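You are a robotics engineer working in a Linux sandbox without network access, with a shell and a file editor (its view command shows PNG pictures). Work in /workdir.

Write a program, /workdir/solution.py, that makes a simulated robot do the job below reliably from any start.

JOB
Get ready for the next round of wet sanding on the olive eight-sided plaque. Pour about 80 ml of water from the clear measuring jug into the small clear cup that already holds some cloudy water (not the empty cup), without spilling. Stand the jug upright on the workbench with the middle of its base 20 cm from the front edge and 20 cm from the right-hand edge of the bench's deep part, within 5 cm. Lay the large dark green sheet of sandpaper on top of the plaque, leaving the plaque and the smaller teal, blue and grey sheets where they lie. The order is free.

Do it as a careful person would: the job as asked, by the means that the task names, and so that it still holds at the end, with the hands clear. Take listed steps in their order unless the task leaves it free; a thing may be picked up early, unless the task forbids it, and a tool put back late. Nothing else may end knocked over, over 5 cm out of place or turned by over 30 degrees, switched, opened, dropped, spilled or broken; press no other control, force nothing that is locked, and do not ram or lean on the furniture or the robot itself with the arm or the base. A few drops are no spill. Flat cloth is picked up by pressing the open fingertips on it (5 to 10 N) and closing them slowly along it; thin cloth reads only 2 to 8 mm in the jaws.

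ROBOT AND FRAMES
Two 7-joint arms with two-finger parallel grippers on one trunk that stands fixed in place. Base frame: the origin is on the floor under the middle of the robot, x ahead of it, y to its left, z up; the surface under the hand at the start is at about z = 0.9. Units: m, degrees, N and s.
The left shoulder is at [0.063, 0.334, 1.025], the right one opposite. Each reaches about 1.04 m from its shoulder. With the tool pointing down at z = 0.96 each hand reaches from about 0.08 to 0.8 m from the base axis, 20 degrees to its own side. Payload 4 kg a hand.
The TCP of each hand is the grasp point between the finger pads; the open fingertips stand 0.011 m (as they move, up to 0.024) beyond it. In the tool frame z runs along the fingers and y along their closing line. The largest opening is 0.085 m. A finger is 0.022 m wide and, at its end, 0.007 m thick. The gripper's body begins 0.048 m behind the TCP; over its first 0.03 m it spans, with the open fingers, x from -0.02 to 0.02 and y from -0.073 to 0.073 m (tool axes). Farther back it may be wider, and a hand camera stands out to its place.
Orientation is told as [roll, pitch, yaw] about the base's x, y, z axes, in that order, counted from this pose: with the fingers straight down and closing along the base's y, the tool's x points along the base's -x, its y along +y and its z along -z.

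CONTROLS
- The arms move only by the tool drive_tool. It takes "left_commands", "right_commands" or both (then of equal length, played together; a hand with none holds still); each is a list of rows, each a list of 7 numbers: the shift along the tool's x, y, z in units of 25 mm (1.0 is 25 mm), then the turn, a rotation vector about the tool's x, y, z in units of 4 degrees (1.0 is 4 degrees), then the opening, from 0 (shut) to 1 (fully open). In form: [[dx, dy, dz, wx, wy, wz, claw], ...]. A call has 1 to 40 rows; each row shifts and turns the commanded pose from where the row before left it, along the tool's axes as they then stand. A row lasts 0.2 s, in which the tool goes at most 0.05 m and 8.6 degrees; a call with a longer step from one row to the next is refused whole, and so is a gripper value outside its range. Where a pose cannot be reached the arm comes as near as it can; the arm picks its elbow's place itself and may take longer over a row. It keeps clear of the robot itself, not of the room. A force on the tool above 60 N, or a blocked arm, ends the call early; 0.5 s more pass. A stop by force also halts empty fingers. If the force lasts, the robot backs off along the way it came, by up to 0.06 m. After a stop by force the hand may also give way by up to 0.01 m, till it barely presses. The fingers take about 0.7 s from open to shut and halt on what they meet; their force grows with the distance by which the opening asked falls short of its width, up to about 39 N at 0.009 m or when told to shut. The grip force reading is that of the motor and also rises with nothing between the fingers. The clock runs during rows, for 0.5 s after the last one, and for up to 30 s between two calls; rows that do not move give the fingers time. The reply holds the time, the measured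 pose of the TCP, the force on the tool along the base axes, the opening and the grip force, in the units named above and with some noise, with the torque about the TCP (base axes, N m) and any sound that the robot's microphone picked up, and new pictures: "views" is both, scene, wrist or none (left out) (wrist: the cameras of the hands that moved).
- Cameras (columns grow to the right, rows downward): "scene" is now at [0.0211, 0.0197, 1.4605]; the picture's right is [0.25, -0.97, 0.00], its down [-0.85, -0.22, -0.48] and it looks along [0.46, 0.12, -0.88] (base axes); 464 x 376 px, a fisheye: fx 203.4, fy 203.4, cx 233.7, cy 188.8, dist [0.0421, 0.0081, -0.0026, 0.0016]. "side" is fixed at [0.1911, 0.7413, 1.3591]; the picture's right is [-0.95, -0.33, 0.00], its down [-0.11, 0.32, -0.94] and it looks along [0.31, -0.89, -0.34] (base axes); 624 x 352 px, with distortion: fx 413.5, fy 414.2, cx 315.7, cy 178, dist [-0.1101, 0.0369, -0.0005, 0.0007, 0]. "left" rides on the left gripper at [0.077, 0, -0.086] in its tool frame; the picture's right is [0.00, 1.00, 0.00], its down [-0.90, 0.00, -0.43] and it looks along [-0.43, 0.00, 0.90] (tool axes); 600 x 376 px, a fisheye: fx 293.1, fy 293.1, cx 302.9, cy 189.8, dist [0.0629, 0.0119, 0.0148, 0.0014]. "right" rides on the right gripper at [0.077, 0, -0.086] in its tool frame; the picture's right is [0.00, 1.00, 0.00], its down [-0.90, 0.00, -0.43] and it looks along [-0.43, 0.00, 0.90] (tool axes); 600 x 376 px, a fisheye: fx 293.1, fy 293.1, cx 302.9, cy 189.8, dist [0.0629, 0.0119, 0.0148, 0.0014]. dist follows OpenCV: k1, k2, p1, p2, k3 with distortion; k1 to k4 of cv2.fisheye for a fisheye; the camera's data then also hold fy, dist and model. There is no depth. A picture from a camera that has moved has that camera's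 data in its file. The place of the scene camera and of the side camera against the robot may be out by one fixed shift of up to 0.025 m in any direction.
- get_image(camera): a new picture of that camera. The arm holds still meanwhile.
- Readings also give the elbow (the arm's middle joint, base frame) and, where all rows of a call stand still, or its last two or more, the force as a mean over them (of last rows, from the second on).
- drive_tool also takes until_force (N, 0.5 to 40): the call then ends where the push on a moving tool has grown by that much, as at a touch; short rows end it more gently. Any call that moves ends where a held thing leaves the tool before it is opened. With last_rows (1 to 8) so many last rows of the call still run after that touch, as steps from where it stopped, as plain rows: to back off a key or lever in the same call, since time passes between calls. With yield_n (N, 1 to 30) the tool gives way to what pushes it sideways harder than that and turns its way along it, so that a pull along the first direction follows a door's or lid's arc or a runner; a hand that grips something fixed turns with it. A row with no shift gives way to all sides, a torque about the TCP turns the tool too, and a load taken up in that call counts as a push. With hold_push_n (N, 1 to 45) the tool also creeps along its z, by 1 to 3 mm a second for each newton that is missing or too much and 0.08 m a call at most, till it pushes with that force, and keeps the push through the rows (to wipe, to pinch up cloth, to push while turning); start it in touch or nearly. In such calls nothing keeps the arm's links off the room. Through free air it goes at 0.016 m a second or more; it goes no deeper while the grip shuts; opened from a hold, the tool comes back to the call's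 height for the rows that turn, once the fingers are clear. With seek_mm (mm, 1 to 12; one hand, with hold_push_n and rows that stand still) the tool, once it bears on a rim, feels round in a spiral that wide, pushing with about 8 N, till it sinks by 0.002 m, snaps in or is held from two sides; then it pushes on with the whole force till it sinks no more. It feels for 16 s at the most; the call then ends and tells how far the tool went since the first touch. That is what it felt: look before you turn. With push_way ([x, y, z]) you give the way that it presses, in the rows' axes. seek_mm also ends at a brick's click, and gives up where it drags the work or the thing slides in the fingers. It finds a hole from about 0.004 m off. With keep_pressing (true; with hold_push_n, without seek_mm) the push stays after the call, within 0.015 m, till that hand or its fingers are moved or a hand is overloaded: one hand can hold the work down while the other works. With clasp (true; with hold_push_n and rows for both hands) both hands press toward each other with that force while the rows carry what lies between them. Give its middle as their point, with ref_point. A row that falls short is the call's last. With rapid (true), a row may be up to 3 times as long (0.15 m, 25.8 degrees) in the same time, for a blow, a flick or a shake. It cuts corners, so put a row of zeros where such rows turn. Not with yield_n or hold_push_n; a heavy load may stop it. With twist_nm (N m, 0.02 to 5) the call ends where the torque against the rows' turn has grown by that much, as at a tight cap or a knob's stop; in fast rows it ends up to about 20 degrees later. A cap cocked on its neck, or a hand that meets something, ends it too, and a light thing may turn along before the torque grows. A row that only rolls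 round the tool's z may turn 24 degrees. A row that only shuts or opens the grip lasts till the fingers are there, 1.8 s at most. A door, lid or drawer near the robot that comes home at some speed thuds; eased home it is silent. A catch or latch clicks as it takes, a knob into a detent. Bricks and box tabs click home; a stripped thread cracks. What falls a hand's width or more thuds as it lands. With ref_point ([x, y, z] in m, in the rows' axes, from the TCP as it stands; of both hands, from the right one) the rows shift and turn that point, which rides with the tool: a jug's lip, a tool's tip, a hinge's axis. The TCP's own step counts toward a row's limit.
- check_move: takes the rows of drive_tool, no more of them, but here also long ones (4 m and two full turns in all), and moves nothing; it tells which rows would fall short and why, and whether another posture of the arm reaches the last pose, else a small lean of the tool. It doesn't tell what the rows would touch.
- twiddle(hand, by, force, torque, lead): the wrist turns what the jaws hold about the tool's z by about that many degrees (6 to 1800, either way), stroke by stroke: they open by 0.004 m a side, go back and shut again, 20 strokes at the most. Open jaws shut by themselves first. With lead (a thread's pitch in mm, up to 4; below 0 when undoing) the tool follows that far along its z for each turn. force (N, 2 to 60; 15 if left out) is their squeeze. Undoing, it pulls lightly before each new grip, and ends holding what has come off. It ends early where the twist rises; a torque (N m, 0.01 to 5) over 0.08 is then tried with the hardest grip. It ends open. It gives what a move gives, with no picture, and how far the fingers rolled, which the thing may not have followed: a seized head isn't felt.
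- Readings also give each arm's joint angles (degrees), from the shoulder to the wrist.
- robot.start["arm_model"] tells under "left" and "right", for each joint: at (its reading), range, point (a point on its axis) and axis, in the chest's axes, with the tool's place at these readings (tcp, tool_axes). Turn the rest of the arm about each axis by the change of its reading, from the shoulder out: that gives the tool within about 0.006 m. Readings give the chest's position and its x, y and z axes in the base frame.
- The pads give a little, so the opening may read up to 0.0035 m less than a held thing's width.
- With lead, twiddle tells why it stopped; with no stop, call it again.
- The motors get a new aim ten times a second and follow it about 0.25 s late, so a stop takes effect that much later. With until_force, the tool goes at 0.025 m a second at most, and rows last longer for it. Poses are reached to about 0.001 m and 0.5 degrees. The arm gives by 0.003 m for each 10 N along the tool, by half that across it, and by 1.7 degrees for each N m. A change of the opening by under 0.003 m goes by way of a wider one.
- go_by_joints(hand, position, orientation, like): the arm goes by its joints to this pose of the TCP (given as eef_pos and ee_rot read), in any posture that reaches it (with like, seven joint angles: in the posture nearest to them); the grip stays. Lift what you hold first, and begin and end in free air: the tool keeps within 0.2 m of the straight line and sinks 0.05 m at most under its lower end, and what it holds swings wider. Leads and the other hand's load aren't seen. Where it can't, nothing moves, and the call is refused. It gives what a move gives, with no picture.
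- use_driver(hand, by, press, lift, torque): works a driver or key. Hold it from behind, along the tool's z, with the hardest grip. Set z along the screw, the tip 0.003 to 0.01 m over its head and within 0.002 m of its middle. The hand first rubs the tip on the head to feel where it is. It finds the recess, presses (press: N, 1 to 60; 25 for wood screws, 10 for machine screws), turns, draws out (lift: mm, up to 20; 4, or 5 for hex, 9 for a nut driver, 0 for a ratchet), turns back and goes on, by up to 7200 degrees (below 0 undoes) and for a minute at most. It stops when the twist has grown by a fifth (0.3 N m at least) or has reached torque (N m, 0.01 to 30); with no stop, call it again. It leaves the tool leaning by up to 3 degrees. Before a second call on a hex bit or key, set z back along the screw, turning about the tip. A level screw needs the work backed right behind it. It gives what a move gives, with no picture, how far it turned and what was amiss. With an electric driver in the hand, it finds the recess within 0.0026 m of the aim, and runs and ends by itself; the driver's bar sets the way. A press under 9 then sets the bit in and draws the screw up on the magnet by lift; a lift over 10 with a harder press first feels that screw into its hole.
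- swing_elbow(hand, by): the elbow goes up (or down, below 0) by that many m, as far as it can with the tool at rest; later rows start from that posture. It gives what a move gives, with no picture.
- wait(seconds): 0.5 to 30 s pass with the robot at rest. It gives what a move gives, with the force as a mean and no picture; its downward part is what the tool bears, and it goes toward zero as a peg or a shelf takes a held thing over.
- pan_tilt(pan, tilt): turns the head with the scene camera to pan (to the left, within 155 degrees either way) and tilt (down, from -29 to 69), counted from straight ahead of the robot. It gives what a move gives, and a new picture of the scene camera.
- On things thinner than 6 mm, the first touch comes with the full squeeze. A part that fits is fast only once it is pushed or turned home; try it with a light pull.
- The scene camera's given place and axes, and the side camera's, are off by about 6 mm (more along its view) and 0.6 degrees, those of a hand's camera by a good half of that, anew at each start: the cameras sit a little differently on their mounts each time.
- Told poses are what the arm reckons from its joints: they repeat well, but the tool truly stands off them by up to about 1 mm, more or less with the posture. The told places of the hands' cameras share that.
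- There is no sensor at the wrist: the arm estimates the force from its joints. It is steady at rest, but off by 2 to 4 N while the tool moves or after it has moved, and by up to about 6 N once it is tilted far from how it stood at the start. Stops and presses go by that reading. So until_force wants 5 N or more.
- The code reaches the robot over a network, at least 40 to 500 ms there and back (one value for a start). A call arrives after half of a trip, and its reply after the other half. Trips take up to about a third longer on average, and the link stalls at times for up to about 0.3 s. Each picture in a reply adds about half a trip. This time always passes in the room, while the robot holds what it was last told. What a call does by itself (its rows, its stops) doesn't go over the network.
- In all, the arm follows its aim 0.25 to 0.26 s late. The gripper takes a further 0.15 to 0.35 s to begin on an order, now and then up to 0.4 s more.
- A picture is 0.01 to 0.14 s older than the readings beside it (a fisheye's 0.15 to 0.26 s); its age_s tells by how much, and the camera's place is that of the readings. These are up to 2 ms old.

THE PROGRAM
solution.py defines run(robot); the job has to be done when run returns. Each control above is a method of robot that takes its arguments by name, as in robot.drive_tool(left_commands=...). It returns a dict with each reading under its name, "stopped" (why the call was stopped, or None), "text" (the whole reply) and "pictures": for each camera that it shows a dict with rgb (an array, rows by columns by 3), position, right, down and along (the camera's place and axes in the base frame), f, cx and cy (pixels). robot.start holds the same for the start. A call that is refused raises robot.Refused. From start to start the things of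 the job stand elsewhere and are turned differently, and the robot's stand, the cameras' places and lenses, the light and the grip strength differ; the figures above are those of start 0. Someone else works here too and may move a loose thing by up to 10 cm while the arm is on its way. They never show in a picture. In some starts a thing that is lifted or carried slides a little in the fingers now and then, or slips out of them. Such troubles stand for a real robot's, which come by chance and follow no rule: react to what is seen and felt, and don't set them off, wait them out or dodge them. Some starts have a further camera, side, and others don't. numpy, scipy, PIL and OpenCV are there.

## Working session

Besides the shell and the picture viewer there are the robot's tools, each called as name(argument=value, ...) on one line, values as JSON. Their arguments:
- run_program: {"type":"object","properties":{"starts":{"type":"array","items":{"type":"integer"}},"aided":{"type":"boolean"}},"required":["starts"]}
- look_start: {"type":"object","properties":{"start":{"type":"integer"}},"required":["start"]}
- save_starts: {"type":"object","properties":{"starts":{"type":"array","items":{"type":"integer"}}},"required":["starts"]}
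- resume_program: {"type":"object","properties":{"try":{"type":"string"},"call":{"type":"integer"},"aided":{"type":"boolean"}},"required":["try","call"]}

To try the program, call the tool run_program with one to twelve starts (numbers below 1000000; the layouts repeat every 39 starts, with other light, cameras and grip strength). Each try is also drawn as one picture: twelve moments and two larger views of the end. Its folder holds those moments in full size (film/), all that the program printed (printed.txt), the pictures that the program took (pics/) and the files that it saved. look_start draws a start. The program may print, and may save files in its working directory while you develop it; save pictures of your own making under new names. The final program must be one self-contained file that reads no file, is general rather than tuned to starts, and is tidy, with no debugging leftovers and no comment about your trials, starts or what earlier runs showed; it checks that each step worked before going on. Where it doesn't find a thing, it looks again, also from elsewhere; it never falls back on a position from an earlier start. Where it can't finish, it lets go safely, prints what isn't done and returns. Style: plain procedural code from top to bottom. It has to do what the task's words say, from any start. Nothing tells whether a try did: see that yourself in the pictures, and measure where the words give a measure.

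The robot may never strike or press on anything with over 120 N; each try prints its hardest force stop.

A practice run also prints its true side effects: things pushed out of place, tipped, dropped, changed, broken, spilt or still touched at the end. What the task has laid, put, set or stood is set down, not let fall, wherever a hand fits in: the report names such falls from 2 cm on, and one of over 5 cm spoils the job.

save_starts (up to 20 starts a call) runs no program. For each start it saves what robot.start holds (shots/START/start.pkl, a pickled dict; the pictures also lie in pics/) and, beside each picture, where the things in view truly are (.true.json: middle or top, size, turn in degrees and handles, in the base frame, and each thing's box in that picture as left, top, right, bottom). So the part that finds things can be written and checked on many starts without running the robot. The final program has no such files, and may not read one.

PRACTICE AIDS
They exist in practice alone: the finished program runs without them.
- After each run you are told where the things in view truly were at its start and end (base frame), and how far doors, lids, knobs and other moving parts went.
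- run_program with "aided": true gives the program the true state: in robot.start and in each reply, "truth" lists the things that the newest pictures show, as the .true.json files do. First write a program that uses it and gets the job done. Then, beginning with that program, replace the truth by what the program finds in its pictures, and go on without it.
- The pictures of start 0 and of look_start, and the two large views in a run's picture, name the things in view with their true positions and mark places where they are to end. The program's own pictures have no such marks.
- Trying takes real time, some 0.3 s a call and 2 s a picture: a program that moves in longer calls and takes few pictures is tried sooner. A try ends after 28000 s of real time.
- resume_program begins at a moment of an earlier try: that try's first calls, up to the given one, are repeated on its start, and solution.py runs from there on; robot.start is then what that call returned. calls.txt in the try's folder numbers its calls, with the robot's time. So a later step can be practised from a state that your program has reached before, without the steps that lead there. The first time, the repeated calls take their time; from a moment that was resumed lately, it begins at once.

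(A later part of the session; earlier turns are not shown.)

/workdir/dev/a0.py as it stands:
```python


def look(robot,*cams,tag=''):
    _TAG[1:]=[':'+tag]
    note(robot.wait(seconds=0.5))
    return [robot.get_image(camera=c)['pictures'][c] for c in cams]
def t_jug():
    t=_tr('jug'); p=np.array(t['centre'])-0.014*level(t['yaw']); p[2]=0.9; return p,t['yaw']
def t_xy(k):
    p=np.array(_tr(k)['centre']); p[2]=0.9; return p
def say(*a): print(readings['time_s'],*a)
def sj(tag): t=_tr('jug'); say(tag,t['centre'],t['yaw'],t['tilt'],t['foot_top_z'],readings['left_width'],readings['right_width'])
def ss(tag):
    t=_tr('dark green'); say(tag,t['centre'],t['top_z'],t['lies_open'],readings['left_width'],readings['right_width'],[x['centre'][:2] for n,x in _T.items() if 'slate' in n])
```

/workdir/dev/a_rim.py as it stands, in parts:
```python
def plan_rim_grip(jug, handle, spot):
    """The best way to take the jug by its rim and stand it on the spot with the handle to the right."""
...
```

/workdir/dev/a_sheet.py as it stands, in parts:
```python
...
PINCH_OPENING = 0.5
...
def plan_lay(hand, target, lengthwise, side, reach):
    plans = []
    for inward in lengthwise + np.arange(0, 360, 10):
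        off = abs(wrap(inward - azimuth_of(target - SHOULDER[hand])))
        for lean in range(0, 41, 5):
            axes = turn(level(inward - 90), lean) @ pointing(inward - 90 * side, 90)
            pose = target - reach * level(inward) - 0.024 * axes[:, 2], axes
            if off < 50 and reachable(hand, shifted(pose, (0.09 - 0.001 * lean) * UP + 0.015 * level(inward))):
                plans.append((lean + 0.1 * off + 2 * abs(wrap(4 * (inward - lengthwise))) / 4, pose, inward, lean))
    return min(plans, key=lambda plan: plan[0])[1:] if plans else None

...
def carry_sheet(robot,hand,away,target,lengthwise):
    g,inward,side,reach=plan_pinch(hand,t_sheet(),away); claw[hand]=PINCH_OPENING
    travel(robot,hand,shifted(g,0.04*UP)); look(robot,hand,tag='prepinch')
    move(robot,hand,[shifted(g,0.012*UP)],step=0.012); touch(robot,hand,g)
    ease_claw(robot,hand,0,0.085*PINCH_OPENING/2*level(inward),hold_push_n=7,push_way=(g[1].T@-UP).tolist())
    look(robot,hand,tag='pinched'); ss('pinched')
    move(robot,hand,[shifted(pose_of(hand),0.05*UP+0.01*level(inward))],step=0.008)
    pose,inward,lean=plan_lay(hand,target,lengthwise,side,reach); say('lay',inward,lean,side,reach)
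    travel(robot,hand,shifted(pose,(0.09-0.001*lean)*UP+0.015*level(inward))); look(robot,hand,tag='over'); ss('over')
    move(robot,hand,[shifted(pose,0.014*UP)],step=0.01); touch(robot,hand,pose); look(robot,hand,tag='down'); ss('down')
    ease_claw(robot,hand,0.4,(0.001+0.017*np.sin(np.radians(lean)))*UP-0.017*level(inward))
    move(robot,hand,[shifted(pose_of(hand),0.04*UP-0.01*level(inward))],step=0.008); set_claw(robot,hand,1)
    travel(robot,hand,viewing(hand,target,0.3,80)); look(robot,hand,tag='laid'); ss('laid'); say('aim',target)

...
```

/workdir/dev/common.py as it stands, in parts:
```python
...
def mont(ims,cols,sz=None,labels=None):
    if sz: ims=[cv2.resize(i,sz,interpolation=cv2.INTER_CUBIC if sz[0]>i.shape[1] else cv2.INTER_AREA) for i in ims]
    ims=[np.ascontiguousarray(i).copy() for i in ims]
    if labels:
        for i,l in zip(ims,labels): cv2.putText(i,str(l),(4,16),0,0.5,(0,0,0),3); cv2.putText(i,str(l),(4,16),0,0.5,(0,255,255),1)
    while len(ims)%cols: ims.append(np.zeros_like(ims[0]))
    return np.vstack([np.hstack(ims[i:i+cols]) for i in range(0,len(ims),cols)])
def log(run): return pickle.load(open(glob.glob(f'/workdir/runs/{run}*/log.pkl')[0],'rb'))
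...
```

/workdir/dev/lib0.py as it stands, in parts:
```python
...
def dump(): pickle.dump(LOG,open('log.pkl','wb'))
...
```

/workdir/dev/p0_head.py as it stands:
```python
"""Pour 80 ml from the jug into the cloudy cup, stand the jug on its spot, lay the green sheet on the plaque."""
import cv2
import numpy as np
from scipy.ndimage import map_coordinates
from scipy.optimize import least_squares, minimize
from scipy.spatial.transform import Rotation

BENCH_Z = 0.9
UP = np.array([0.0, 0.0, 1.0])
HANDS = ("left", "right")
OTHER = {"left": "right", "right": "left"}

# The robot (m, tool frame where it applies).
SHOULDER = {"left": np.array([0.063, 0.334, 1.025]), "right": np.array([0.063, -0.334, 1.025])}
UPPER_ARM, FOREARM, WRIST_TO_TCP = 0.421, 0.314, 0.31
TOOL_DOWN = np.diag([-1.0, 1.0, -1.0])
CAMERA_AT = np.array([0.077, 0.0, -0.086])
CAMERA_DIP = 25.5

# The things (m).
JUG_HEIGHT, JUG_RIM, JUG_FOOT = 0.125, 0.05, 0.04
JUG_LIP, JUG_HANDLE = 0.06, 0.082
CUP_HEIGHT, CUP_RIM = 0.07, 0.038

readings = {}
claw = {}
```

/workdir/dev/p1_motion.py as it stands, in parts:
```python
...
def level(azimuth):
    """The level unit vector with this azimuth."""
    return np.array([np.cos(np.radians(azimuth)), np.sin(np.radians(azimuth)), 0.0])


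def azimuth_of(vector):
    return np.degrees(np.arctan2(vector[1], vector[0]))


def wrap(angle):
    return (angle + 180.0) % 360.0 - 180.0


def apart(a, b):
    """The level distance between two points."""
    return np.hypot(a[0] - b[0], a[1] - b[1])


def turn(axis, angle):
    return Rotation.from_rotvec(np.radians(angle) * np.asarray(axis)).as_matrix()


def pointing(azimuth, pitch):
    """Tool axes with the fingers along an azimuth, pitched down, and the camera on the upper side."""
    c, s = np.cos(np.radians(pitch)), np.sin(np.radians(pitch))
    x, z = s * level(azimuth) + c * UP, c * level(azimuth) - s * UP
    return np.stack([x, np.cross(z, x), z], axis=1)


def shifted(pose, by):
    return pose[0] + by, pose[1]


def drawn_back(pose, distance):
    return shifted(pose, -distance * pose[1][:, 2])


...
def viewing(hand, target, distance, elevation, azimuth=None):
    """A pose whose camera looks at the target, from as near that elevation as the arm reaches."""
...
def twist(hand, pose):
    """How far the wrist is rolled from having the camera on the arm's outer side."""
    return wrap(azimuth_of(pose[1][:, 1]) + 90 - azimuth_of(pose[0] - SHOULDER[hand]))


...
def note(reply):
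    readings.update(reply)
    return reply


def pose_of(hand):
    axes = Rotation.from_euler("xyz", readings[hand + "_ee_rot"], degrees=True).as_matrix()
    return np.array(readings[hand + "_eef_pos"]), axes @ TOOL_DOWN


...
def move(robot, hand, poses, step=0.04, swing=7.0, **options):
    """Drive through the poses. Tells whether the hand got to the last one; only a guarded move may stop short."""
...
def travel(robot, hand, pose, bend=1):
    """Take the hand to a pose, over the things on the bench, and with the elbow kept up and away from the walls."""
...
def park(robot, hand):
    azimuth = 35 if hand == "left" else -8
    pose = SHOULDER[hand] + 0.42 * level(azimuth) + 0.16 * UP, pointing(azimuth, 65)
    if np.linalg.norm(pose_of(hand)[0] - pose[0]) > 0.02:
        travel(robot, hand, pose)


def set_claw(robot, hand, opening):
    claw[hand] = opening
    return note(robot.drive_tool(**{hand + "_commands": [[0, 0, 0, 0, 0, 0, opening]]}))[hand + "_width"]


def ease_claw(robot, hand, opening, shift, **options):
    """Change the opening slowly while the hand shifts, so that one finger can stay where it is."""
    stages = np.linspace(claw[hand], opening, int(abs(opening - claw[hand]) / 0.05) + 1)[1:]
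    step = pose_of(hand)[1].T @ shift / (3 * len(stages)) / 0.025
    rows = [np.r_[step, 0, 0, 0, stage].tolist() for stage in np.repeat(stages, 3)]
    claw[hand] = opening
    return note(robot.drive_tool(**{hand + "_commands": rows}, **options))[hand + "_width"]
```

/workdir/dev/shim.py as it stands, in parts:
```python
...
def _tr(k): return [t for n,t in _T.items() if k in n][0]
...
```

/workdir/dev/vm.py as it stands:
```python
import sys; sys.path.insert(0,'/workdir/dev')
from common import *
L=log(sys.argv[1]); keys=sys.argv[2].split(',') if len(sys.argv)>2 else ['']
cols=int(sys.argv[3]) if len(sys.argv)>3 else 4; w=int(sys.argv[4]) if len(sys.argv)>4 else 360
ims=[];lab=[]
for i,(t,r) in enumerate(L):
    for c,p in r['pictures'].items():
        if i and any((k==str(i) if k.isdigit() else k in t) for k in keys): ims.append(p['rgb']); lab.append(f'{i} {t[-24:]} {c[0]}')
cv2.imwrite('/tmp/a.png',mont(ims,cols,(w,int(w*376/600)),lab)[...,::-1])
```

View /tmp/a.png

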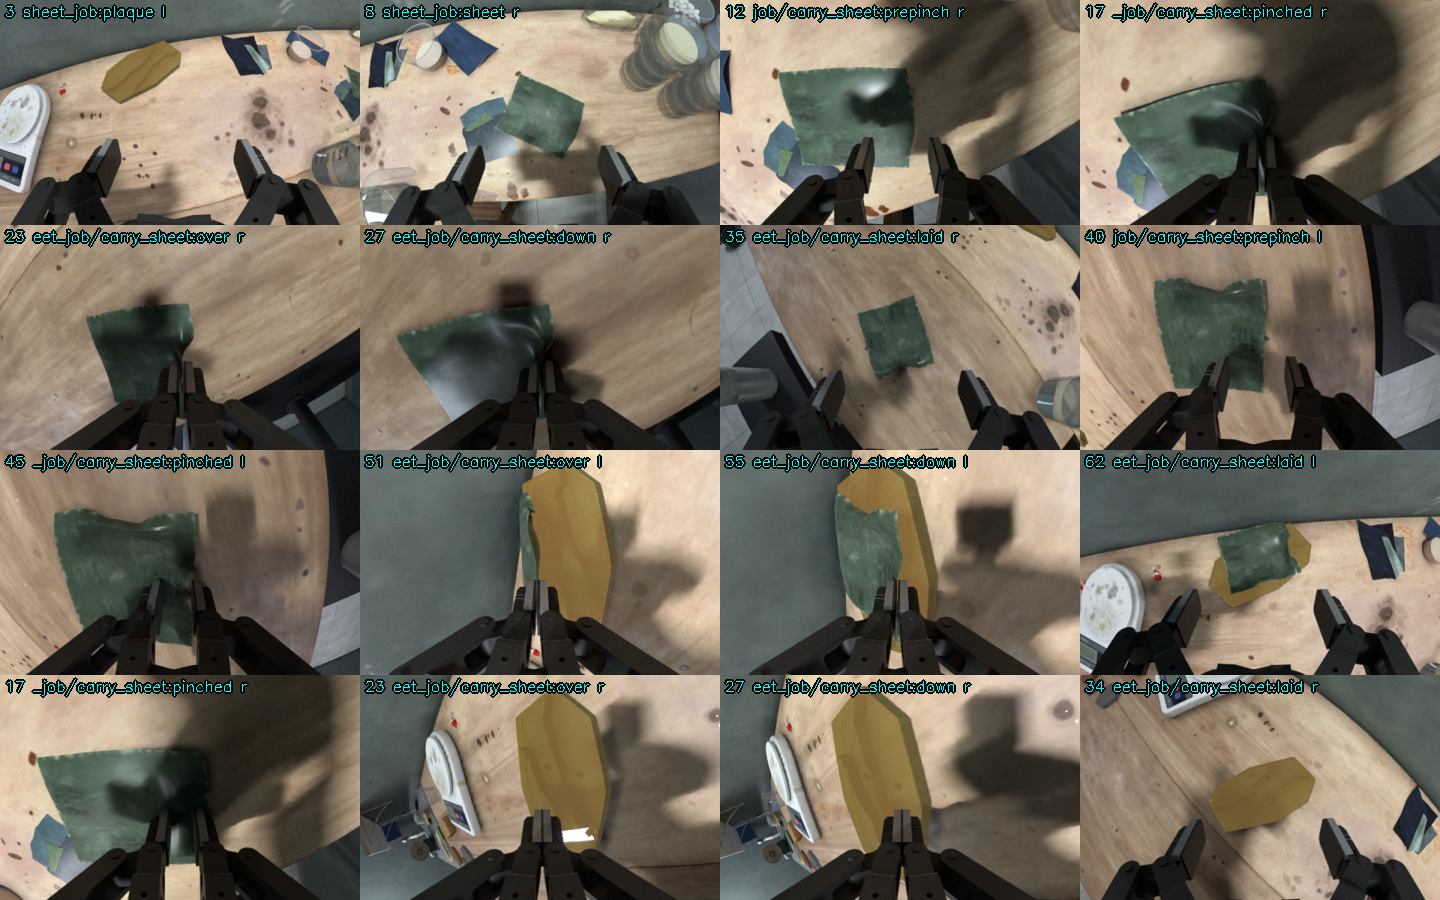

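```bash
cd /workdir; python3 - <<'E'
s=open('dev/p1_motion.py').read()
s=s[:s.index('def ease_claw')]+'''def ease_claw(robot, hand, opening, way, **options):
    """Change the opening slowly while the hand shifts along `way` as far as each finger moves."""
    for _ in range(6):
        now = readings[hand + "_width"] / FULL_OPENING
        stages = np.repeat(np.linspace(now, opening, int(abs(opening - now) / 0.05) + 1)[1:], 3)
        if len(stages) == 0:
            break
        step = pose_of(hand)[1].T @ way * abs(opening - now) * FULL_OPENING / 2 / len(stages)
        rows = [np.r_[step / 0.025, 0, 0, 0, stage].tolist() for stage in stages]
        if not note(robot.drive_tool(**{hand + "_commands": rows}, **options))["stopped"]:
            break
    return set_claw(robot, hand, opening)
'''
open('dev/p1_motion.py','w').write(s)
s=open('dev/p0_head.py').read()
s=s.replace('CAMERA_DIP = 25.5\n','CAMERA_DIP = 25.5\nFULL_OPENING = 0.085\n').replace('\nreadings = {}','\nHANDLE_AT_SPOT = -18\n\nreadings = {}')
open('dev/p0_head.py','w').write(s)
s=open('dev/a_sheet.py').read()
s=s.replace('0.085*PINCH_OPENING/2*level(inward),hold','level(inward),hold')
s=s.replace("    ease_claw(robot,hand,0.4,(0.001+0.017*np.sin(np.radians(lean)))*UP-0.017*level(inward))","    move(robot,hand,[shifted(pose_of(hand),0.002*UP)]); ease_claw(robot,hand,0.4,np.sin(np.radians(lean))*UP-level(inward))")
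s=s.replace('0.015 * level(inward)','0.0003 * (40 - lean) * level(inward)').replace('0.015*level(inward)','0.0003*(40-lean)*level(inward)').replace('target - reach * level','target - (reach + 0.008) * level')
open('dev/a_sheet.py','w').write(s)
E
cat > dev/a3.py <<'E'
def run(robot):
    np.set_printoptions(precision=4,suppress=True)
    note(robot.start); claw.update(left=1.0,right=1.0)
    for h,t,d,e,a in (('right',[0.42,-0.14],0.36,88,15),('right',[0.42,-0.08],0.28,65,75),('right',[0.72,-0.15],0.35,65,10),
                      ('left',[0.45,0.24],0.38,88,0),('left',[0.45,0.2],0.28,65,-65),('left',[0.75,0.16],0.35,65,-10)):
        if h=='left': park(robot,'right')
        else: park(robot,'left')
        travel(robot,h,viewing(h,np.array(t+[0.9]),d,e,a)); look(robot,h,tag='survey')
    b=_tr('workbench')['top']; spot=np.array([b[0]-0.16,b[1]-0.6475+0.2,0.9])
    for k in range(4):
        jug,handle=t_jug()
        hand='right' if apart(jug,spot)<0.03 else plan_rim_grip(jug,handle,spot)[0]
        park(robot,OTHER[hand]); set_claw(robot,hand,1)
        travel(robot,hand,viewing(hand,jug+0.07*UP,0.25,90)); look(robot,hand,tag='top'); sj('top')
        jug,handle=t_jug()
        if apart(jug,spot)<0.03 and abs(wrap(handle-HANDLE_AT_SPOT))<12: break
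        h,grip,end,angle=plan_rim_grip(jug,handle,spot); say(h,angle,twist(h,grip),grip[1][2,2])
        park(robot,OTHER[h]); claw[h]=0.5
        travel(robot,h,shifted(grip,0.06*UP)); look(robot,h,tag='prerim')
        if apart(t_jug()[0],jug)>0.005: continue
        move(robot,h,[grip],step=0.012)
        set_claw(robot,h,0)
        move(robot,h,[shifted(grip,0.035*UP)],step=0.007); look(robot,h,tag='rimlift'); sj('rimlift'); say(readings[h+'_mean force'])
        way=[(jug+(spot-jug)*min(1,s*1.5)+turn(UP,angle*s)@(grip[0]-jug)+0.035*UP,turn(UP,angle*s)@grip[1]) for s in np.linspace(0,1,9)[1:]]
        move(robot,h,way,step=0.015,swing=5); look(robot,h,tag='rimmoved'); sj('rimmoved')
        move(robot,h,[shifted(end,-0.001*UP)],step=0.004,until_force=8)
        ease_claw(robot,h,0.4,0*UP)
        move(robot,h,[shifted(end,0.075*UP)],step=0.02)
    cup=t_xy('water cup')
    travel(robot,'right',viewing('right',cup+0.03*UP,0.28,70)); look(robot,'right',tag='cuptop')
    cup=t_xy('water cup'); d=apart(cup,SHOULDER['right'])
    P=10; az=azimuth_of(cup-SHOULDER['right'])+np.interp(d,[0.58,0.85],[25,0])
    R=pointing(handle+90,P); grip=drawn_back((jug+0.082*level(handle)+0.08*UP,R),0.004); claw['right']=0.36
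    travel(robot,'right',drawn_back(grip,0.07),bend=-1); say(readings['right_joint angles'],readings['right_elbow'])
    look(robot,'right',tag='prehandle'); sj('prehandle')
    move(robot,'right',[grip],step=0.01); look(robot,'right',tag='athandle'); sj('athandle'); set_claw(robot,'right',0)
    move(robot,'right',[shifted(grip,0.03*UP)],step=0.007); look(robot,'right',tag='held'); sj('held'); say(readings['right_grip_force'],readings['right_mean force'],readings['right_wrist_torque'])
    lip=R.T@(jug-JUG_LIP*level(handle)+JUG_HEIGHT*UP-grip[0])
    def at(t,h,f): Q=turn(level(az),-t)@pointing(az,P); return cup+f*level(az+90)+h*UP-Q@lip,Q
    move(robot,'right',[shifted(grip,0.095*UP),at(0,0.22,-0.07),at(15,0.16,-0.06)],step=0.015,swing=3)
    set_claw(robot,'left',1); travel(robot,'left',viewing('left',cup+0.05*UP,0.27,38))
    look(robot,*HANDS,tag='near'); sj('near')
    cup=t_xy('water cup')
    move(robot,'right',[at(32,0.13,-0.01),at(42,0.112,0.004)],step=0.008,swing=2); note(robot.wait(seconds=1)); look(robot,*HANDS,tag='p42'); sj('p42'); say(readings['right_joint angles'],readings['right_elbow'])
    for T in (53,56):
        move(robot,'right',[at(46,0.102,0.004),at(T,0.1,0.004)]+[at(T,0.1,0.004)]*7+[at(46,0.102,0.004),at(42,0.112,0.004)],0.04,4.1)
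        note(robot.wait(seconds=1)); look(robot,'left',tag=f'poured{T}'); sj('poured')
    move(robot,'right',[at(32,0.13,-0.01),at(15,0.16,-0.06)],step=0.015,swing=3); park(robot,'left')
    move(robot,'right',[at(0,0.22,-0.07),shifted(grip,0.095*UP),shifted(grip,0.02*UP)],step=0.015,swing=3); look(robot,'right',tag='back'); sj('back')
    move(robot,'right',[shifted(grip,-0.001*UP)],step=0.004,until_force=8)
    ease_claw(robot,'right',0.36,0*UP)
    move(robot,'right',[drawn_back(grip,0.07)],step=0.015); say(readings['right_joint angles'],readings['right_elbow'])
    travel(robot,'right',viewing('right',jug+0.07*UP,0.25,90)); set_claw(robot,'right',1); look(robot,'right',tag='stood'); sj('stood')
E
cat dev/p0_head.py dev/p1_motion.py dev/a0.py dev/a_rim.py dev/a3.py dev/shim.py > solution.py
```

```text
(no output)
```

run_program(starts=[32], aided=true)

```text
start 32: the program ran to its end; ended at 232 s after 102 calls; force stops 0; side effects: none; picture: runs/010_start32/film.png
truly, at the start (base frame, m): measuring jug middle [0.63, -0.125, 0.962], turned -34.0 degrees; clear plastic water cup middle [0.906, -0.183, 0.936], turned 179.0 degrees; workbench top [0.64, 0.413, 0.9], turned -90.0 degrees; dark green eight-hundred-grit sandpaper middle [0.77, -0.396, 0.902], its own corners [[0.753, -0.314, 0.905], [0.691, -0.424, 0.904], [0.785, -0.474, 0.9], [0.851, -0.363, 0.9]], 100% lying open; green resin and wood plaque middle [0.927, 0.228, 0.907], turned 14.0 degrees
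truly, at the end (base frame, m): measuring jug middle [0.492, -0.036, 0.962], turned -19.0 degrees; clear plastic water cup middle [0.906, -0.182, 0.936], turned 179.0 degrees; workbench top [0.64, 0.413, 0.9], turned -90.0 degrees; dark green eight-hundred-grit sandpaper middle [0.77, -0.396, 0.902], its own corners [[0.753, -0.314, 0.905], [0.691, -0.424, 0.904], [0.785, -0.474, 0.9], [0.851, -0.363, 0.9]], 100% lying open; green resin and wood plaque middle [0.927, 0.228, 0.907], turned 14.0 degrees; blue six-sided coaster middle [0.615, 0.78, 0.905], turned -75.0 degrees; dark slate three-twenty-grit sandpaper middle [0.734, -0.301, 0.901], its own corners [[0.688, -0.267, 0.902], [0.709, -0.353, 0.9], [0.782, -0.33, 0.901], [0.758, -0.253, 0.902]], 100% lying open; blue scale tare button middle [0.751, 0.538, 0.929], slid to -0.0 (shut 0.0, open 0.002); pink scale power button middle [0.76, 0.564, 0.929], slid to -0.0 (shut 0.0, open 0.002); olive sandpaper scrap middle [0.765, -0.283, 0.901], its own corners [[0.755, -0.256, 0.902], [0.772, -0.312, 0.901], [0.783, -0.298, 0.901], [0.783, -0.298, 0.901]], 100% lying open; worn teal two-forty-grit sandpaper middle [0.761, -0.299, 0.9], its own corners [[0.708, -0.267, 0.9], [0.742, -0.352, 0.9], [0.809, -0.331, 0.9], [0.779, -0.247, 0.9]], 100% lying open
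truly, parts that move: blue scale tare button slides from 0 (shut) to 2 (open) mm: -0 at the start, -0 to -0 on the way, -0 at the end; pink scale power button slides from 0 (shut) to 2 (open) mm: -0 at the start, -0 to -0 on the way, -0 at the end
79.7 top [0.63, -0.125, 0.962] -34.0 0 [0.9, 1.025] 0.0853 0.0853
79.7 right 16.0 -5.682995196335156 -0.996917333733128
92.4 rimlift [0.63, -0.127, 0.996] -35.0 1 [0.933, 1.06] 0.0853 0.0052
92.4 [0.64, 1.06, -4.23]
97.2 rimmoved [0.494, -0.04, 0.997] -19.0 0 [0.934, 1.06] 0.0853 0.0052
114.9 top [0.493, -0.04, 0.962] -18.0 0 [0.9, 1.025] 0.0853 0.0853
129.1 [-14.3, 41.6, -1.2, 117.1, 89.7, -78.4, -21.2] [0.3302, -0.404, 1.3389]
130.3 prehandle [0.493, -0.04, 0.962] -18.0 0 [0.9, 1.025] 0.0853 0.0308
133.9 athandle [0.492, -0.036, 0.962] -16.0 0 [0.9, 1.025] 0.0853 0.0308
138.6 held [0.496, -0.038, 0.987] -16.0 4 [0.919, 1.055] 0.0853 0.01
138.6 28.8 [1.58, -2.02, -6.33] [-0.23, -0.52, 0.34]
   GBJ 162.4 left [  32.   42.    0.   83.  180.   22. -180.] [  21.   44.  -17.   82.  168.   23. -157.]
164.9 near [0.935, -0.329, 1.015] -77.0 18 [0.932, 1.099] 0.0853 0.01
172.0 p42 [0.926, -0.277, 1.012] -77.0 45 [0.914, 1.11] 0.0853 0.01
172.0 [18.0, 50.9, 33.7, 81.1, 18.9, -35.0, 2.1] [0.3749, -0.2351, 1.2879]
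178.8 poured [0.926, -0.277, 1.011] -77.0 45 [0.913, 1.11] 0.0853 0.0096
185.7 poured [0.926, -0.278, 1.013] -77.0 45 [0.915, 1.111] 0.0853 0.0096
210.5 back [0.496, -0.036, 0.981] -16.0 3 [0.914, 1.047] 0.0853 0.01
219.9 [-15.7, 41.8, -3.2, 117.2, 90.1, -77.3, -21.6] [0.3281, -0.4111, 1.339]
231.9 stood [0.492, -0.036, 0.962] -19.0 0 [0.9, 1.025] 0.0853 0.0848
```

```bash
cd /workdir; python3 dev/vm.py 010 '' 4 360
```

```text
(no output)
```

View /tmp/a.png

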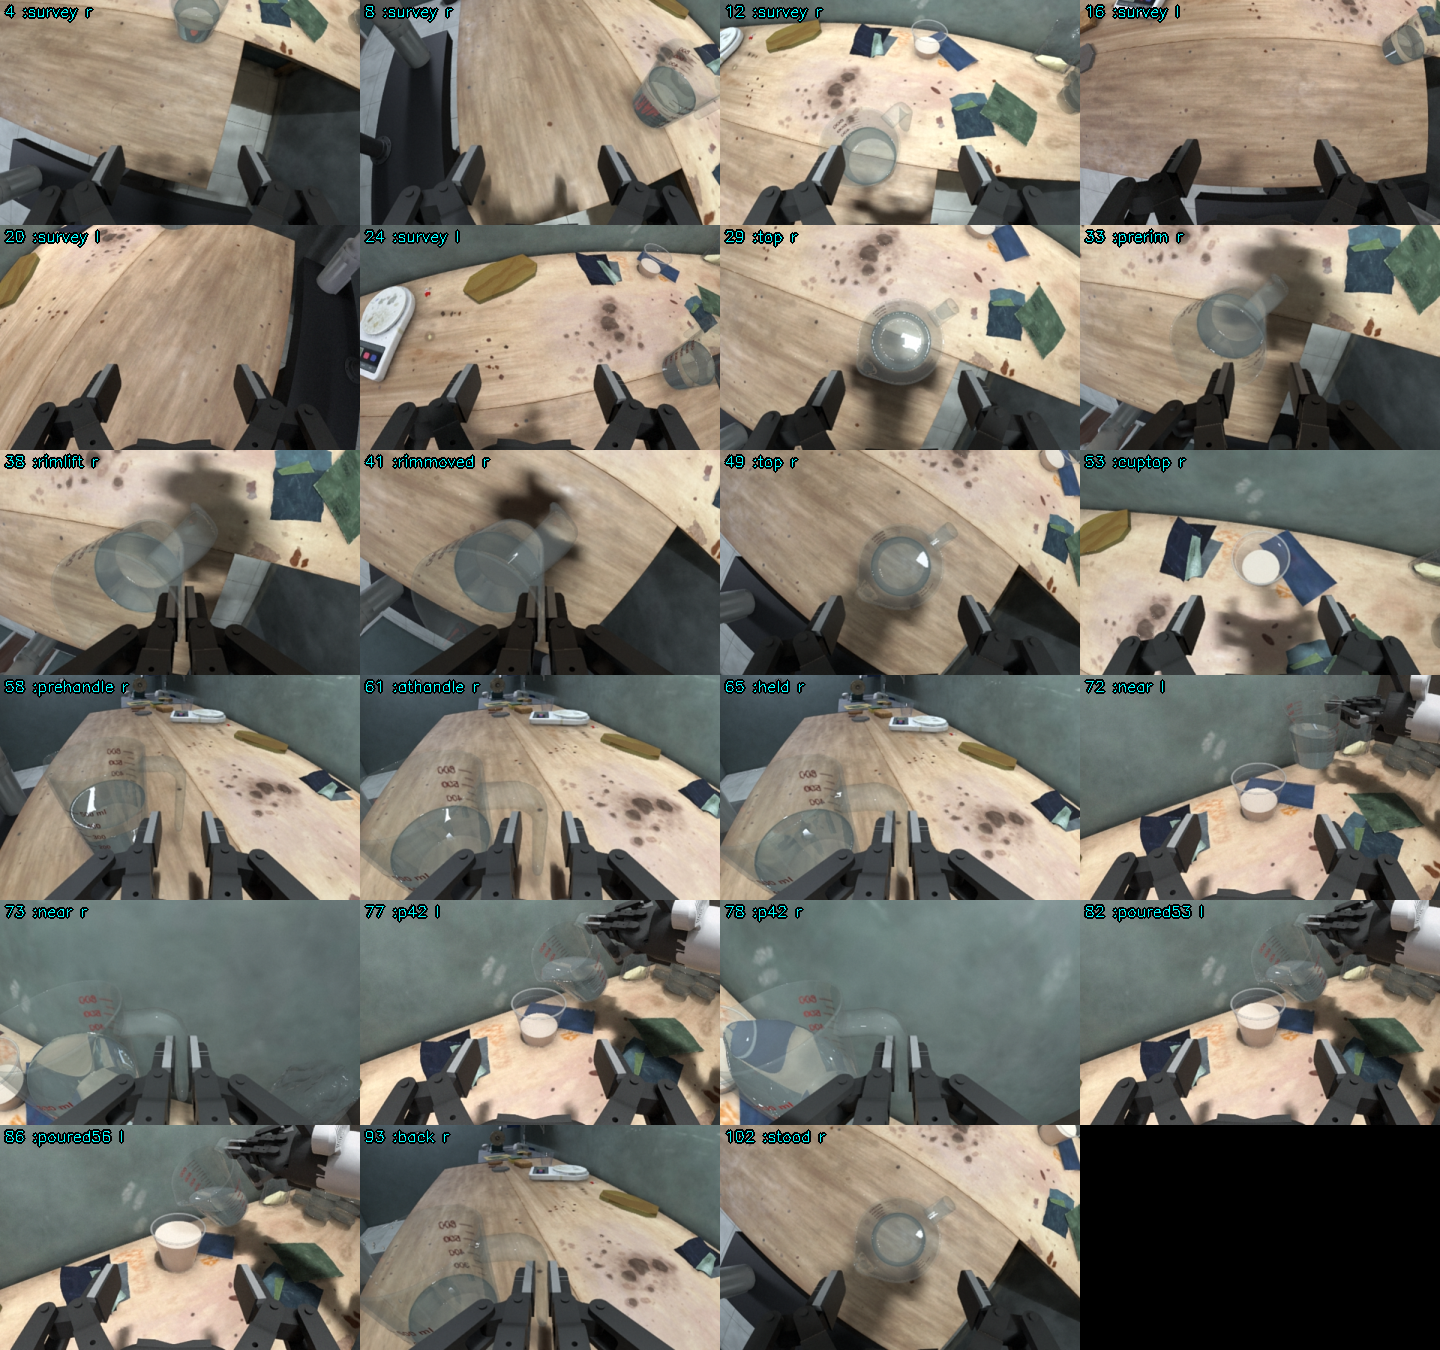

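```bash
cd /workdir; cat > dev/p2_camera.py <<'E'


# ---------------------------------------------------------------- cameras

def lens_radius(picture, angle):
    return angle * np.polyval([*picture["dist"][3::-1], 1.0], angle**2)


def pixels_of(picture, points):
    """Where points of the base frame lie in a fisheye picture."""
    x, y, z = np.moveaxis((points - picture["position"]) @ picture["axes"], -1, 0)
    across = np.hypot(x, y) + 1e-12
    scale = lens_radius(picture, np.arctan2(across, z)) / across
    return np.stack([picture["cx"] + picture["f"] * x * scale, picture["cy"] + picture["fy"] * y * scale], axis=-1)


def points_at(picture, pixels, height):
    """Where the rays through pixels meet a level plane at this height over the bench."""
    x, y = (pixels[:, 0] - picture["cx"]) / picture["f"], (pixels[:, 1] - picture["cy"]) / picture["fy"]
    across, angles = np.hypot(x, y) + 1e-12, np.linspace(0, 1.6, 400)
    angle = np.interp(across, lens_radius(picture, angles), angles)
    rays = np.stack([x / across * np.sin(angle), y / across * np.sin(angle), np.cos(angle)], 1) @ picture["axes"].T
    return picture["position"] + rays * (BENCH_Z + height - picture["position"][2]) / rays[:, 2:]


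def plan_grid(centre, reach, cell, height=0.0):
    """A square of points round a centre, with x along the rows and y along the columns."""
    steps = cell * np.arange(-round(reach / cell), round(reach / cell) + 1)
    x, y = np.meshgrid(centre[0] + steps, centre[1] + steps, indexing="ij")
    return np.stack([x, y, np.full_like(x, BENCH_Z + height)], axis=-1)


def tones_at(picture, points):
    """The tones (logarithms of green, red / green and blue / green) at a 2-D array of points, and which are seen."""
    u, v = np.moveaxis(pixels_of(picture, points).astype(np.float32), -1, 0)
    tones = cv2.remap(picture["tones"], u, v, cv2.INTER_LINEAR, borderMode=cv2.BORDER_REPLICATE)
    return tones, cv2.remap(picture["clear"], u, v, cv2.INTER_NEAREST) > 0


def remounted(picture, error):
    """The picture with its camera shifted and turned, in its own axes, from where it was told to be."""
    place, axes = picture["told"]
    return {**picture, "position": place + axes @ error[:3], "axes": axes @ Rotation.from_rotvec(error[3:]).as_matrix()}


def developed(raw, hand):
    """A hand camera's picture with its tones, its true place and a mask of what the fingers leave clear."""
    red, green, blue = np.moveaxis(np.log(cv2.GaussianBlur(np.float32(raw["rgb"]), (0, 0), 0.7) + 6), -1, 0)
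    told = np.array(raw["position"]), np.stack([raw["right"], raw["down"], raw["along"]], axis=1)
    picture = remounted({**raw, "told": told, "tones": np.dstack([green, red - green, blue - green])}, mount[hand])
    point, axes = pose_of(hand)
    half = readings[hand + "_width"] / 2
    picture["clear"] = np.ones(green.shape, np.uint8)
    for side in (-1, 1):
        finger = [(x, side * (half + y), z) for x in (-0.017, 0.017) for y, z in
                  ((-0.006, 0.028 - 6 * half**2), (0.016, 0.028 - 6 * half**2), (-0.006, -0.03), (0.016, -0.03))]
        linkage = [(x, side * y, z) for x in (-0.022, 0.022) for y, z in
                   ((half - 0.004, -0.016), (half + 0.036, -0.02), (0.075, -0.06), (0.0, -0.06))]
        for part in (finger, linkage):
            outline = np.int32(pixels_of(picture, point + np.array(part) @ axes.T))
            cv2.fillConvexPoly(picture["clear"], cv2.convexHull(outline), 0)
    return picture


def refine_mount(hand, picture):
    """Learn how the camera really sits on its hand: the bench's grain must lie alike in all its pictures."""
    grid = plan_grid(points_at(picture, np.array([[picture["cx"], picture["cy"]]]), 0)[0], 0.3, 0.001)
    tones, seen = tones_at(picture, grid)
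    grain = np.uint8(np.clip(128 + 400 * (tones[..., 0] - cv2.GaussianBlur(tones[..., 0], (0, 0), 12)), 0, 255))
    usable = cv2.erode(np.uint8(seen & wooden(picture, cv2.GaussianBlur(tones, (0, 0), 4))), np.ones((13, 13)))
    marks, looks = cv2.SIFT_create(nfeatures=2500).detectAndCompute(grain, usable)
    if len(marks) < 20:
        return
    spots = grid[0, 0] + 0.001 * np.array([(mark.pt[1], mark.pt[0], 0) for mark in marks])
    camera = {key: picture[key] for key in ("told", "position", "axes", "f", "fy", "cx", "cy", "dist")}
    for other, other_spots, other_looks in grain_seen[hand][-6:]:
        pairs = np.array([(m.queryIdx, m.trainIdx) for m in cv2.BFMatcher(crossCheck=True).match(looks, other_looks)])
        here, there = spots[pairs[:, 0]], other_spots[pairs[:, 1]]
        near = np.linalg.norm(here - there, axis=1) < 0.025
        if near.sum() > 12:
            grain_pairs[hand].append((camera, pixels_of(camera, here[near]), other, pixels_of(other, there[near])))
    grain_seen[hand].append((camera, spots, looks))

    def misfit(error):
        gaps = [(points_at(remounted(a, error), in_a, 0) - points_at(remounted(b, error), in_b, 0))[:, :2].ravel()
                for a, in_a, b, in_b in grain_pairs[hand]]
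        return np.concatenate([*gaps, error * [0.2, 0.2, 0.2, 0.1, 0.1, 0.1]]) * 1000

    for loss, scale in (("soft_l1", 1.0), ("cauchy", 0.6)):
        mount[hand] = least_squares(misfit, mount[hand], loss=loss, f_scale=scale, x_scale=0.003).x


def wood_tone(picture):
    """The tones of the bench top in this picture."""
    tones, seen = tones_at(picture, plan_grid([0.62, 0.0], 0.32, 0.005))
    tones = tones[seen]
    return np.median(tones[tones[:, 1] >= np.percentile(tones[:, 1], 40)], axis=0)


def wooden(picture, tones):
    return tones[..., 1] > wood_tone(picture)[1] - 0.11


def look(robot, hand, learn=False):
    note(robot.wait(seconds=0.5))
    picture = developed(robot.get_image(camera=hand)["pictures"][hand], hand)
    if learn:
        refine_mount(hand, picture)
    return remounted(picture, mount[hand])
E
python3 - <<'E'
s=open('/workdir/dev/p0_head.py').read()
s=s.replace('claw = {}\n','claw = {}\nmount = {hand: np.zeros(6) for hand in HANDS}\ngrain_seen = {hand: [] for hand in HANDS}\ngrain_pairs = {hand: [] for hand in HANDS}\n')
open('/workdir/dev/p0_head.py','w').write(s)
E
cat > dev/off.py <<'E'
import sys,os,time; sys.path.insert(0,'/workdir/dev')
from common import log,tr,mont,truth
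for f in ('p0_head','p1_motion','p2_camera','p3_find'):
    if os.path.exists(f'/workdir/dev/{f}.py'): exec(compile(open(f'/workdir/dev/{f}.py').read(),f,'exec'))
np.set_printoptions(precision=4,suppress=True,linewidth=170)
import pickle
def pics(run,learn=('survey','top','s1','s2','sheet','plaque','stood','laid'),verbose=False):
    """list of (index, tag, hand, picture, truth-so-far, record), with the final mount"""
    L=log(run); cache=f'/tmp/mount_{run}.pkl'
    for h in HANDS: mount[h]=np.zeros(6); grain_seen[h].clear(); grain_pairs[h].clear()
    have=os.path.exists(cache) and not verbose
    if have: mount.update(pickle.load(open(cache,'rb')))
    out=[]; T={}
    for i,(t,r) in enumerate(L):
        for x in r.get('truth',[]):
            n=x['name']; T['jug' if 'jug' in n else 'cup' if 'water cup' in n else 'bench' if 'workbench'==n else 'sheet' if 'dark green' in n else 'plaque' if 'plaque' in n else n]=x
        for h in HANDS:
            if i and h in r['pictures']:
                readings.update(r); p=developed(r['pictures'][h],h); tag=t.split(':')[-1]
                if not have and (tag in learn or r.get('learn')):
                    t0=time.time(); refine_mount(h,p)
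                    if verbose: print(run,i,tag,h,sum(len(x[1]) for x in grain_pairs[h]),(mount[h][:3]*1000).round(1),np.degrees(mount[h][3:]).round(2),round(time.time()-t0,1))
                out.append([i,tag,h,p,dict(T),r])
    pickle.dump(dict(mount),open(cache,'wb'))
    for o in out: o[3]=remounted(o[3],mount[o[2]])
    return out
def tjug(T): t=T['jug']; p=np.array(t['centre'])-0.014*level(t['yaw']); p[2]=0.9; return p,t['yaw']
def txy(T,k): p=np.array(T[k]['centre']); p[2]=0.9; return p
def show(t,w=None):
    w=np.median(t,axis=(0,1)) if w is None else w
    return np.uint8(np.clip(128+(t-w)*[100,500,400],0,255))
def save(im): cv2.imwrite('/tmp/a.png',im[...,::-1] if im.ndim==3 else im)
E
cat > /tmp/v.py <<'E'
exec(open('/workdir/dev/off.py').read())
P=pics('010',verbose=True)
pics('006_start37',verbose=True)
ims=[]
for i,tag,h,p,T,r in P:
    if i in (12,33,38,58,65,72):
        im=p['rgb'].copy(); c,_=cv2.findContours(1-p['clear'],cv2.RETR_LIST,cv2.CHAIN_APPROX_NONE); cv2.drawContours(im,c,-1,(255,0,0)); ims.append(im)
save(mont(ims,3,(420,263)))
E
python3 /tmp/v.py
```

```text
010 4 survey right 0 [0. 0. 0.] [0. 0. 0.] 0.2
010 8 survey right 83 [ 0.2 -2.  -3. ] [ 0.24  0.15 -0.08] 0.1
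010 12 survey right 123 [ 0.7 -2.1 -4.3] [0.23 0.11 0.04] 0.1
010 16 survey left 0 [0. 0. 0.] [0. 0. 0.] 0.1
010 20 survey left 133 [ 3.   1.6 -4.9] [ 0.07  0.21 -0.04] 0.1
010 24 survey left 190 [ 3.4  1.5 -4.4] [ 0.03  0.15 -0.08] 0.1
010 29 top right 334 [ 0.7 -1.8 -4.2] [0.27 0.13 0.07] 0.1
010 49 top right 568 [ 0.6 -1.8 -4.2] [0.26 0.13 0.05] 0.2
010 102 stood right 1027 [ 0.6 -1.7 -4.1] [0.27 0.14 0.04] 0.2
006_start37 4 s1 left 0 [0. 0. 0.] [0. 0. 0.] 0.1
006_start37 5 s1 right 0 [0. 0. 0.] [0. 0. 0.] 0.1
006_start37 9 s2 left 23 [ 0.  -0.3  1. ] [-0.27  0.33 -0.01] 0.1
006_start37 10 s2 right 0 [0. 0. 0.] [0. 0. 0.] 0.1
006_start37 14 top left 58 [-9.7  0.1  0.4] [-0.4   0.6  -0.07] 0.1
006_start37 32 top right 61 [ 3.4 -0.2 -1.4] [ 0.16  0.2  -0.29] 0.1
006_start37 79 stood right 287 [ 2.5 -0.1 -1.4] [ 0.16  0.18 -0.31] 0.2
006_start37 83 sheet right 337 [ 2.6 -0.5 -1.5] [ 0.18  0.19 -0.33] 0.2
```

View /tmp/a.png

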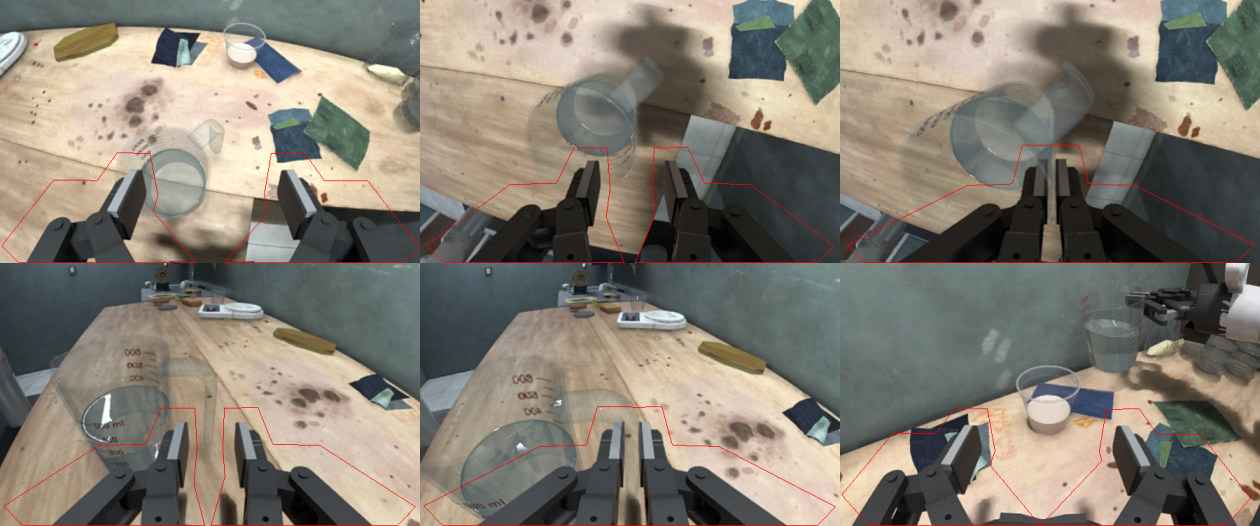

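```bash
cd /workdir; python3 - <<'E'
s=open('dev/p2_camera.py').read()
s=s.replace("for x in (-0.017, 0.017)","for x in (-0.013, 0.013)").replace("((-0.006, 0.028 - 6 * half**2), (0.016, 0.028 - 6 * half**2), (-0.006, -0.03), (0.016, -0.03))","((-0.003, 0.026 - 6 * half**2), (0.012, 0.026 - 6 * half**2), (-0.003, -0.05), (0.016, -0.05))")
s=s.replace("for x in (-0.022, 0.022)","for x in (-0.018, 0.018)").replace("((half - 0.004, -0.016), (half + 0.036, -0.02), (0.075, -0.06), (0.0, -0.06))","((half, -0.02), (half + 0.032, -0.024), (0.068, -0.06), (0.0, -0.06))")
open('dev/p2_camera.py','w').write(s)
E
cat > dev/p3_find.py <<'E'


# ---------------------------------------------------------------- finding things

def ring_scores(picture, centre, reach, cell, radius, height):
    """For each point of a grid, how well the picture's edges follow a level circle round it."""
    pad = round(radius / cell) + 3
    tones, seen = tones_at(picture, plan_grid(centre, (round(reach / cell) + pad) * cell, cell, height))
    along_x, along_y = np.gradient(cv2.GaussianBlur(tones, (0, 0), 0.0008 / cell) * np.float32([1, 2.5, 2]), axis=(0, 1))
    slopes = (along_x + 1j * along_y) * (0.001 / cell)
    edges = seen * (slopes**2).sum(axis=2) / ((abs(slopes)**2).sum(axis=2) + 0.02**2)
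    offsets = plan_grid([0, 0], pad * cell, cell) @ [1, 1j, 0]
    ring = np.exp(-0.5 * ((abs(offsets) - radius) / (0.8 * cell))**2)
    kernel = ring / ring.sum() * np.exp(2j * np.angle(offsets))
    scores = sum(cv2.filter2D(np.float32(part(edges)), -1, part(kernel)) for part in (np.real, np.imag))
    return scores[pad:-pad, pad:-pad]
E
cat > /tmp/v.py <<'E'
exec(open('/workdir/dev/off.py').read())
def prof(p,c,zs,rs):
    a=np.radians(np.arange(0,360,3.)); out=[]
    for z in zs:
        X=c+z*UP+rs[:,None,None]*np.stack([np.cos(a),np.sin(a),0*a],1)[None]
        t,seen=tones_at(p,X); t=t*[1,2.5,2]
        gr=np.gradient(t,axis=0)*0.001/(rs[1]-rs[0]); gt=np.gradient(t,axis=1)*0.001/(rs[:,None,None]*np.radians(3))
        out.append((seen*((gr**2).sum(2)-(gt**2).sum(2))/((gr**2).sum(2)+(gt**2).sum(2)+0.04**2)).mean(1))
    return np.array(out)
from scipy.ndimage import maximum_filter
ims=[]
for run in ('010','006_start37','006_start30'):
  P=pics(run)
  for what,tags in (('jug',('survey','prerim','top','prehandle','s2')),('cup',('survey','cuptop','obs','near','s2')),('cup',('poured53',)),('cup',('poured56',)),('jug',('stood',))):
    zs=np.arange(-0.005,0.135,0.0005); rs=np.arange(0.02,0.058,0.00025)
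    S=sum(prof(p,tjug(T)[0] if what=='jug' else txy(T,'cup'),zs,rs) for i,tag,h,p,T,r in P if tag in tags)
    if np.isscalar(S): continue
    S/=sum(x[1] in tags for x in P)
    pk=np.argwhere((S==maximum_filter(S,(21,21)))&(S>0.4*S.max()))
    print(run,what,tags[0],[(round(zs[a]*1000,1),round(rs[b]*1000,2),round(S[a,b],2)) for a,b in sorted(pk,key=lambda x:-S[x[0],x[1]])[:5]])
    ims.append(np.uint8(np.clip(S[::-1]/S.max()*255,0,255)))
save(mont(ims,8))
E
python3 /tmp/v.py | sed 's/np.float64//g'
```

```text
010 jug survey [((68.0), (44.0), (0.69)), ((6.5), (41.75), (0.37)), ((23.5), (39.75), (0.31)), ((32.0), (38.25), (0.3)), ((95.0), (39.5), (0.3))]
010 cup survey [((26.0), (30.75), (0.43)), ((72.0), (42.0), (0.3))]
010 cup poured53 [((47.0), (33.75), (0.89)), ((73.5), (40.25), (0.71)), ((-5.0), (25.0), (0.41)), ((63.5), (50.0), (0.4)), ((55.0), (25.0), (0.38))]
010 cup poured56 [((59.5), (35.75), (0.92)), ((73.0), (41.25), (0.72)), ((3.5), (28.5), (0.44))]
010 jug stood [((60.0), (40.75), (0.91)), ((45.0), (36.0), (0.63)), ((37.5), (37.0), (0.63)), ((13.0), (40.25), (0.62)), ((129.5), (49.0), (0.51))]
006_start37 jug survey [((69.0), (44.0), (0.49)), ((7.5), (42.0), (0.31)), ((62.5), (34.5), (0.3)), ((74.5), (33.0), (0.3)), ((104.5), (38.0), (0.29))]
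006_start37 cup survey [((27.0), (31.0), (0.39)), ((72.0), (38.5), (0.37)), ((52.5), (37.5), (0.26)), ((61.0), (26.0), (0.25)), ((44.5), (47.25), (0.23))]
006_start37 cup poured53 [((71.0), (37.75), (0.57)), ((28.0), (24.75), (0.25)), ((91.0), (25.5), (0.24))]
006_start37 cup poured56 [((73.5), (41.0), (0.48)), ((72.0), (47.75), (0.28)), ((11.5), (20.0), (0.25)), ((3.5), (26.75), (0.24)), ((82.0), (52.25), (0.24))]
006_start37 jug stood [((25.0), (41.75), (0.73)), ((12.5), (38.5), (0.56)), ((38.5), (45.0), (0.38)), ((124.0), (49.5), (0.33)), ((89.5), (47.75), (0.31))]
006_start30 jug survey [((68.5), (43.75), (0.43)), ((50.0), (47.0), (0.43)), ((57.5), (45.75), (0.42)), ((79.0), (42.0), (0.41)), ((126.5), (33.75), (0.4))]
006_start30 cup survey [((71.0), (38.75), (0.47)), ((26.0), (30.5), (0.47)), ((9.5), (33.75), (0.36)), ((43.0), (39.0), (0.26))]
006_start30 cup poured53 [((68.5), (40.25), (0.58)), ((25.0), (31.0), (0.55)), ((-2.5), (31.0), (0.37)), ((29.0), (36.75), (0.33)), ((84.0), (35.5), (0.28))]
006_start30 cup poured56 [((69.5), (40.75), (0.59)), ((25.5), (30.75), (0.56)), ((59.5), (35.75), (0.42)), ((1.5), (31.75), (0.37)), ((29.5), (36.75), (0.33))]
006_start30 jug stood [((65.5), (44.25), (0.93)), ((123.5), (50.25), (0.58)), ((17.0), (40.25), (0.58)), ((27.5), (55.25), (0.54)), ((111.5), (41.75), (0.5))]
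```

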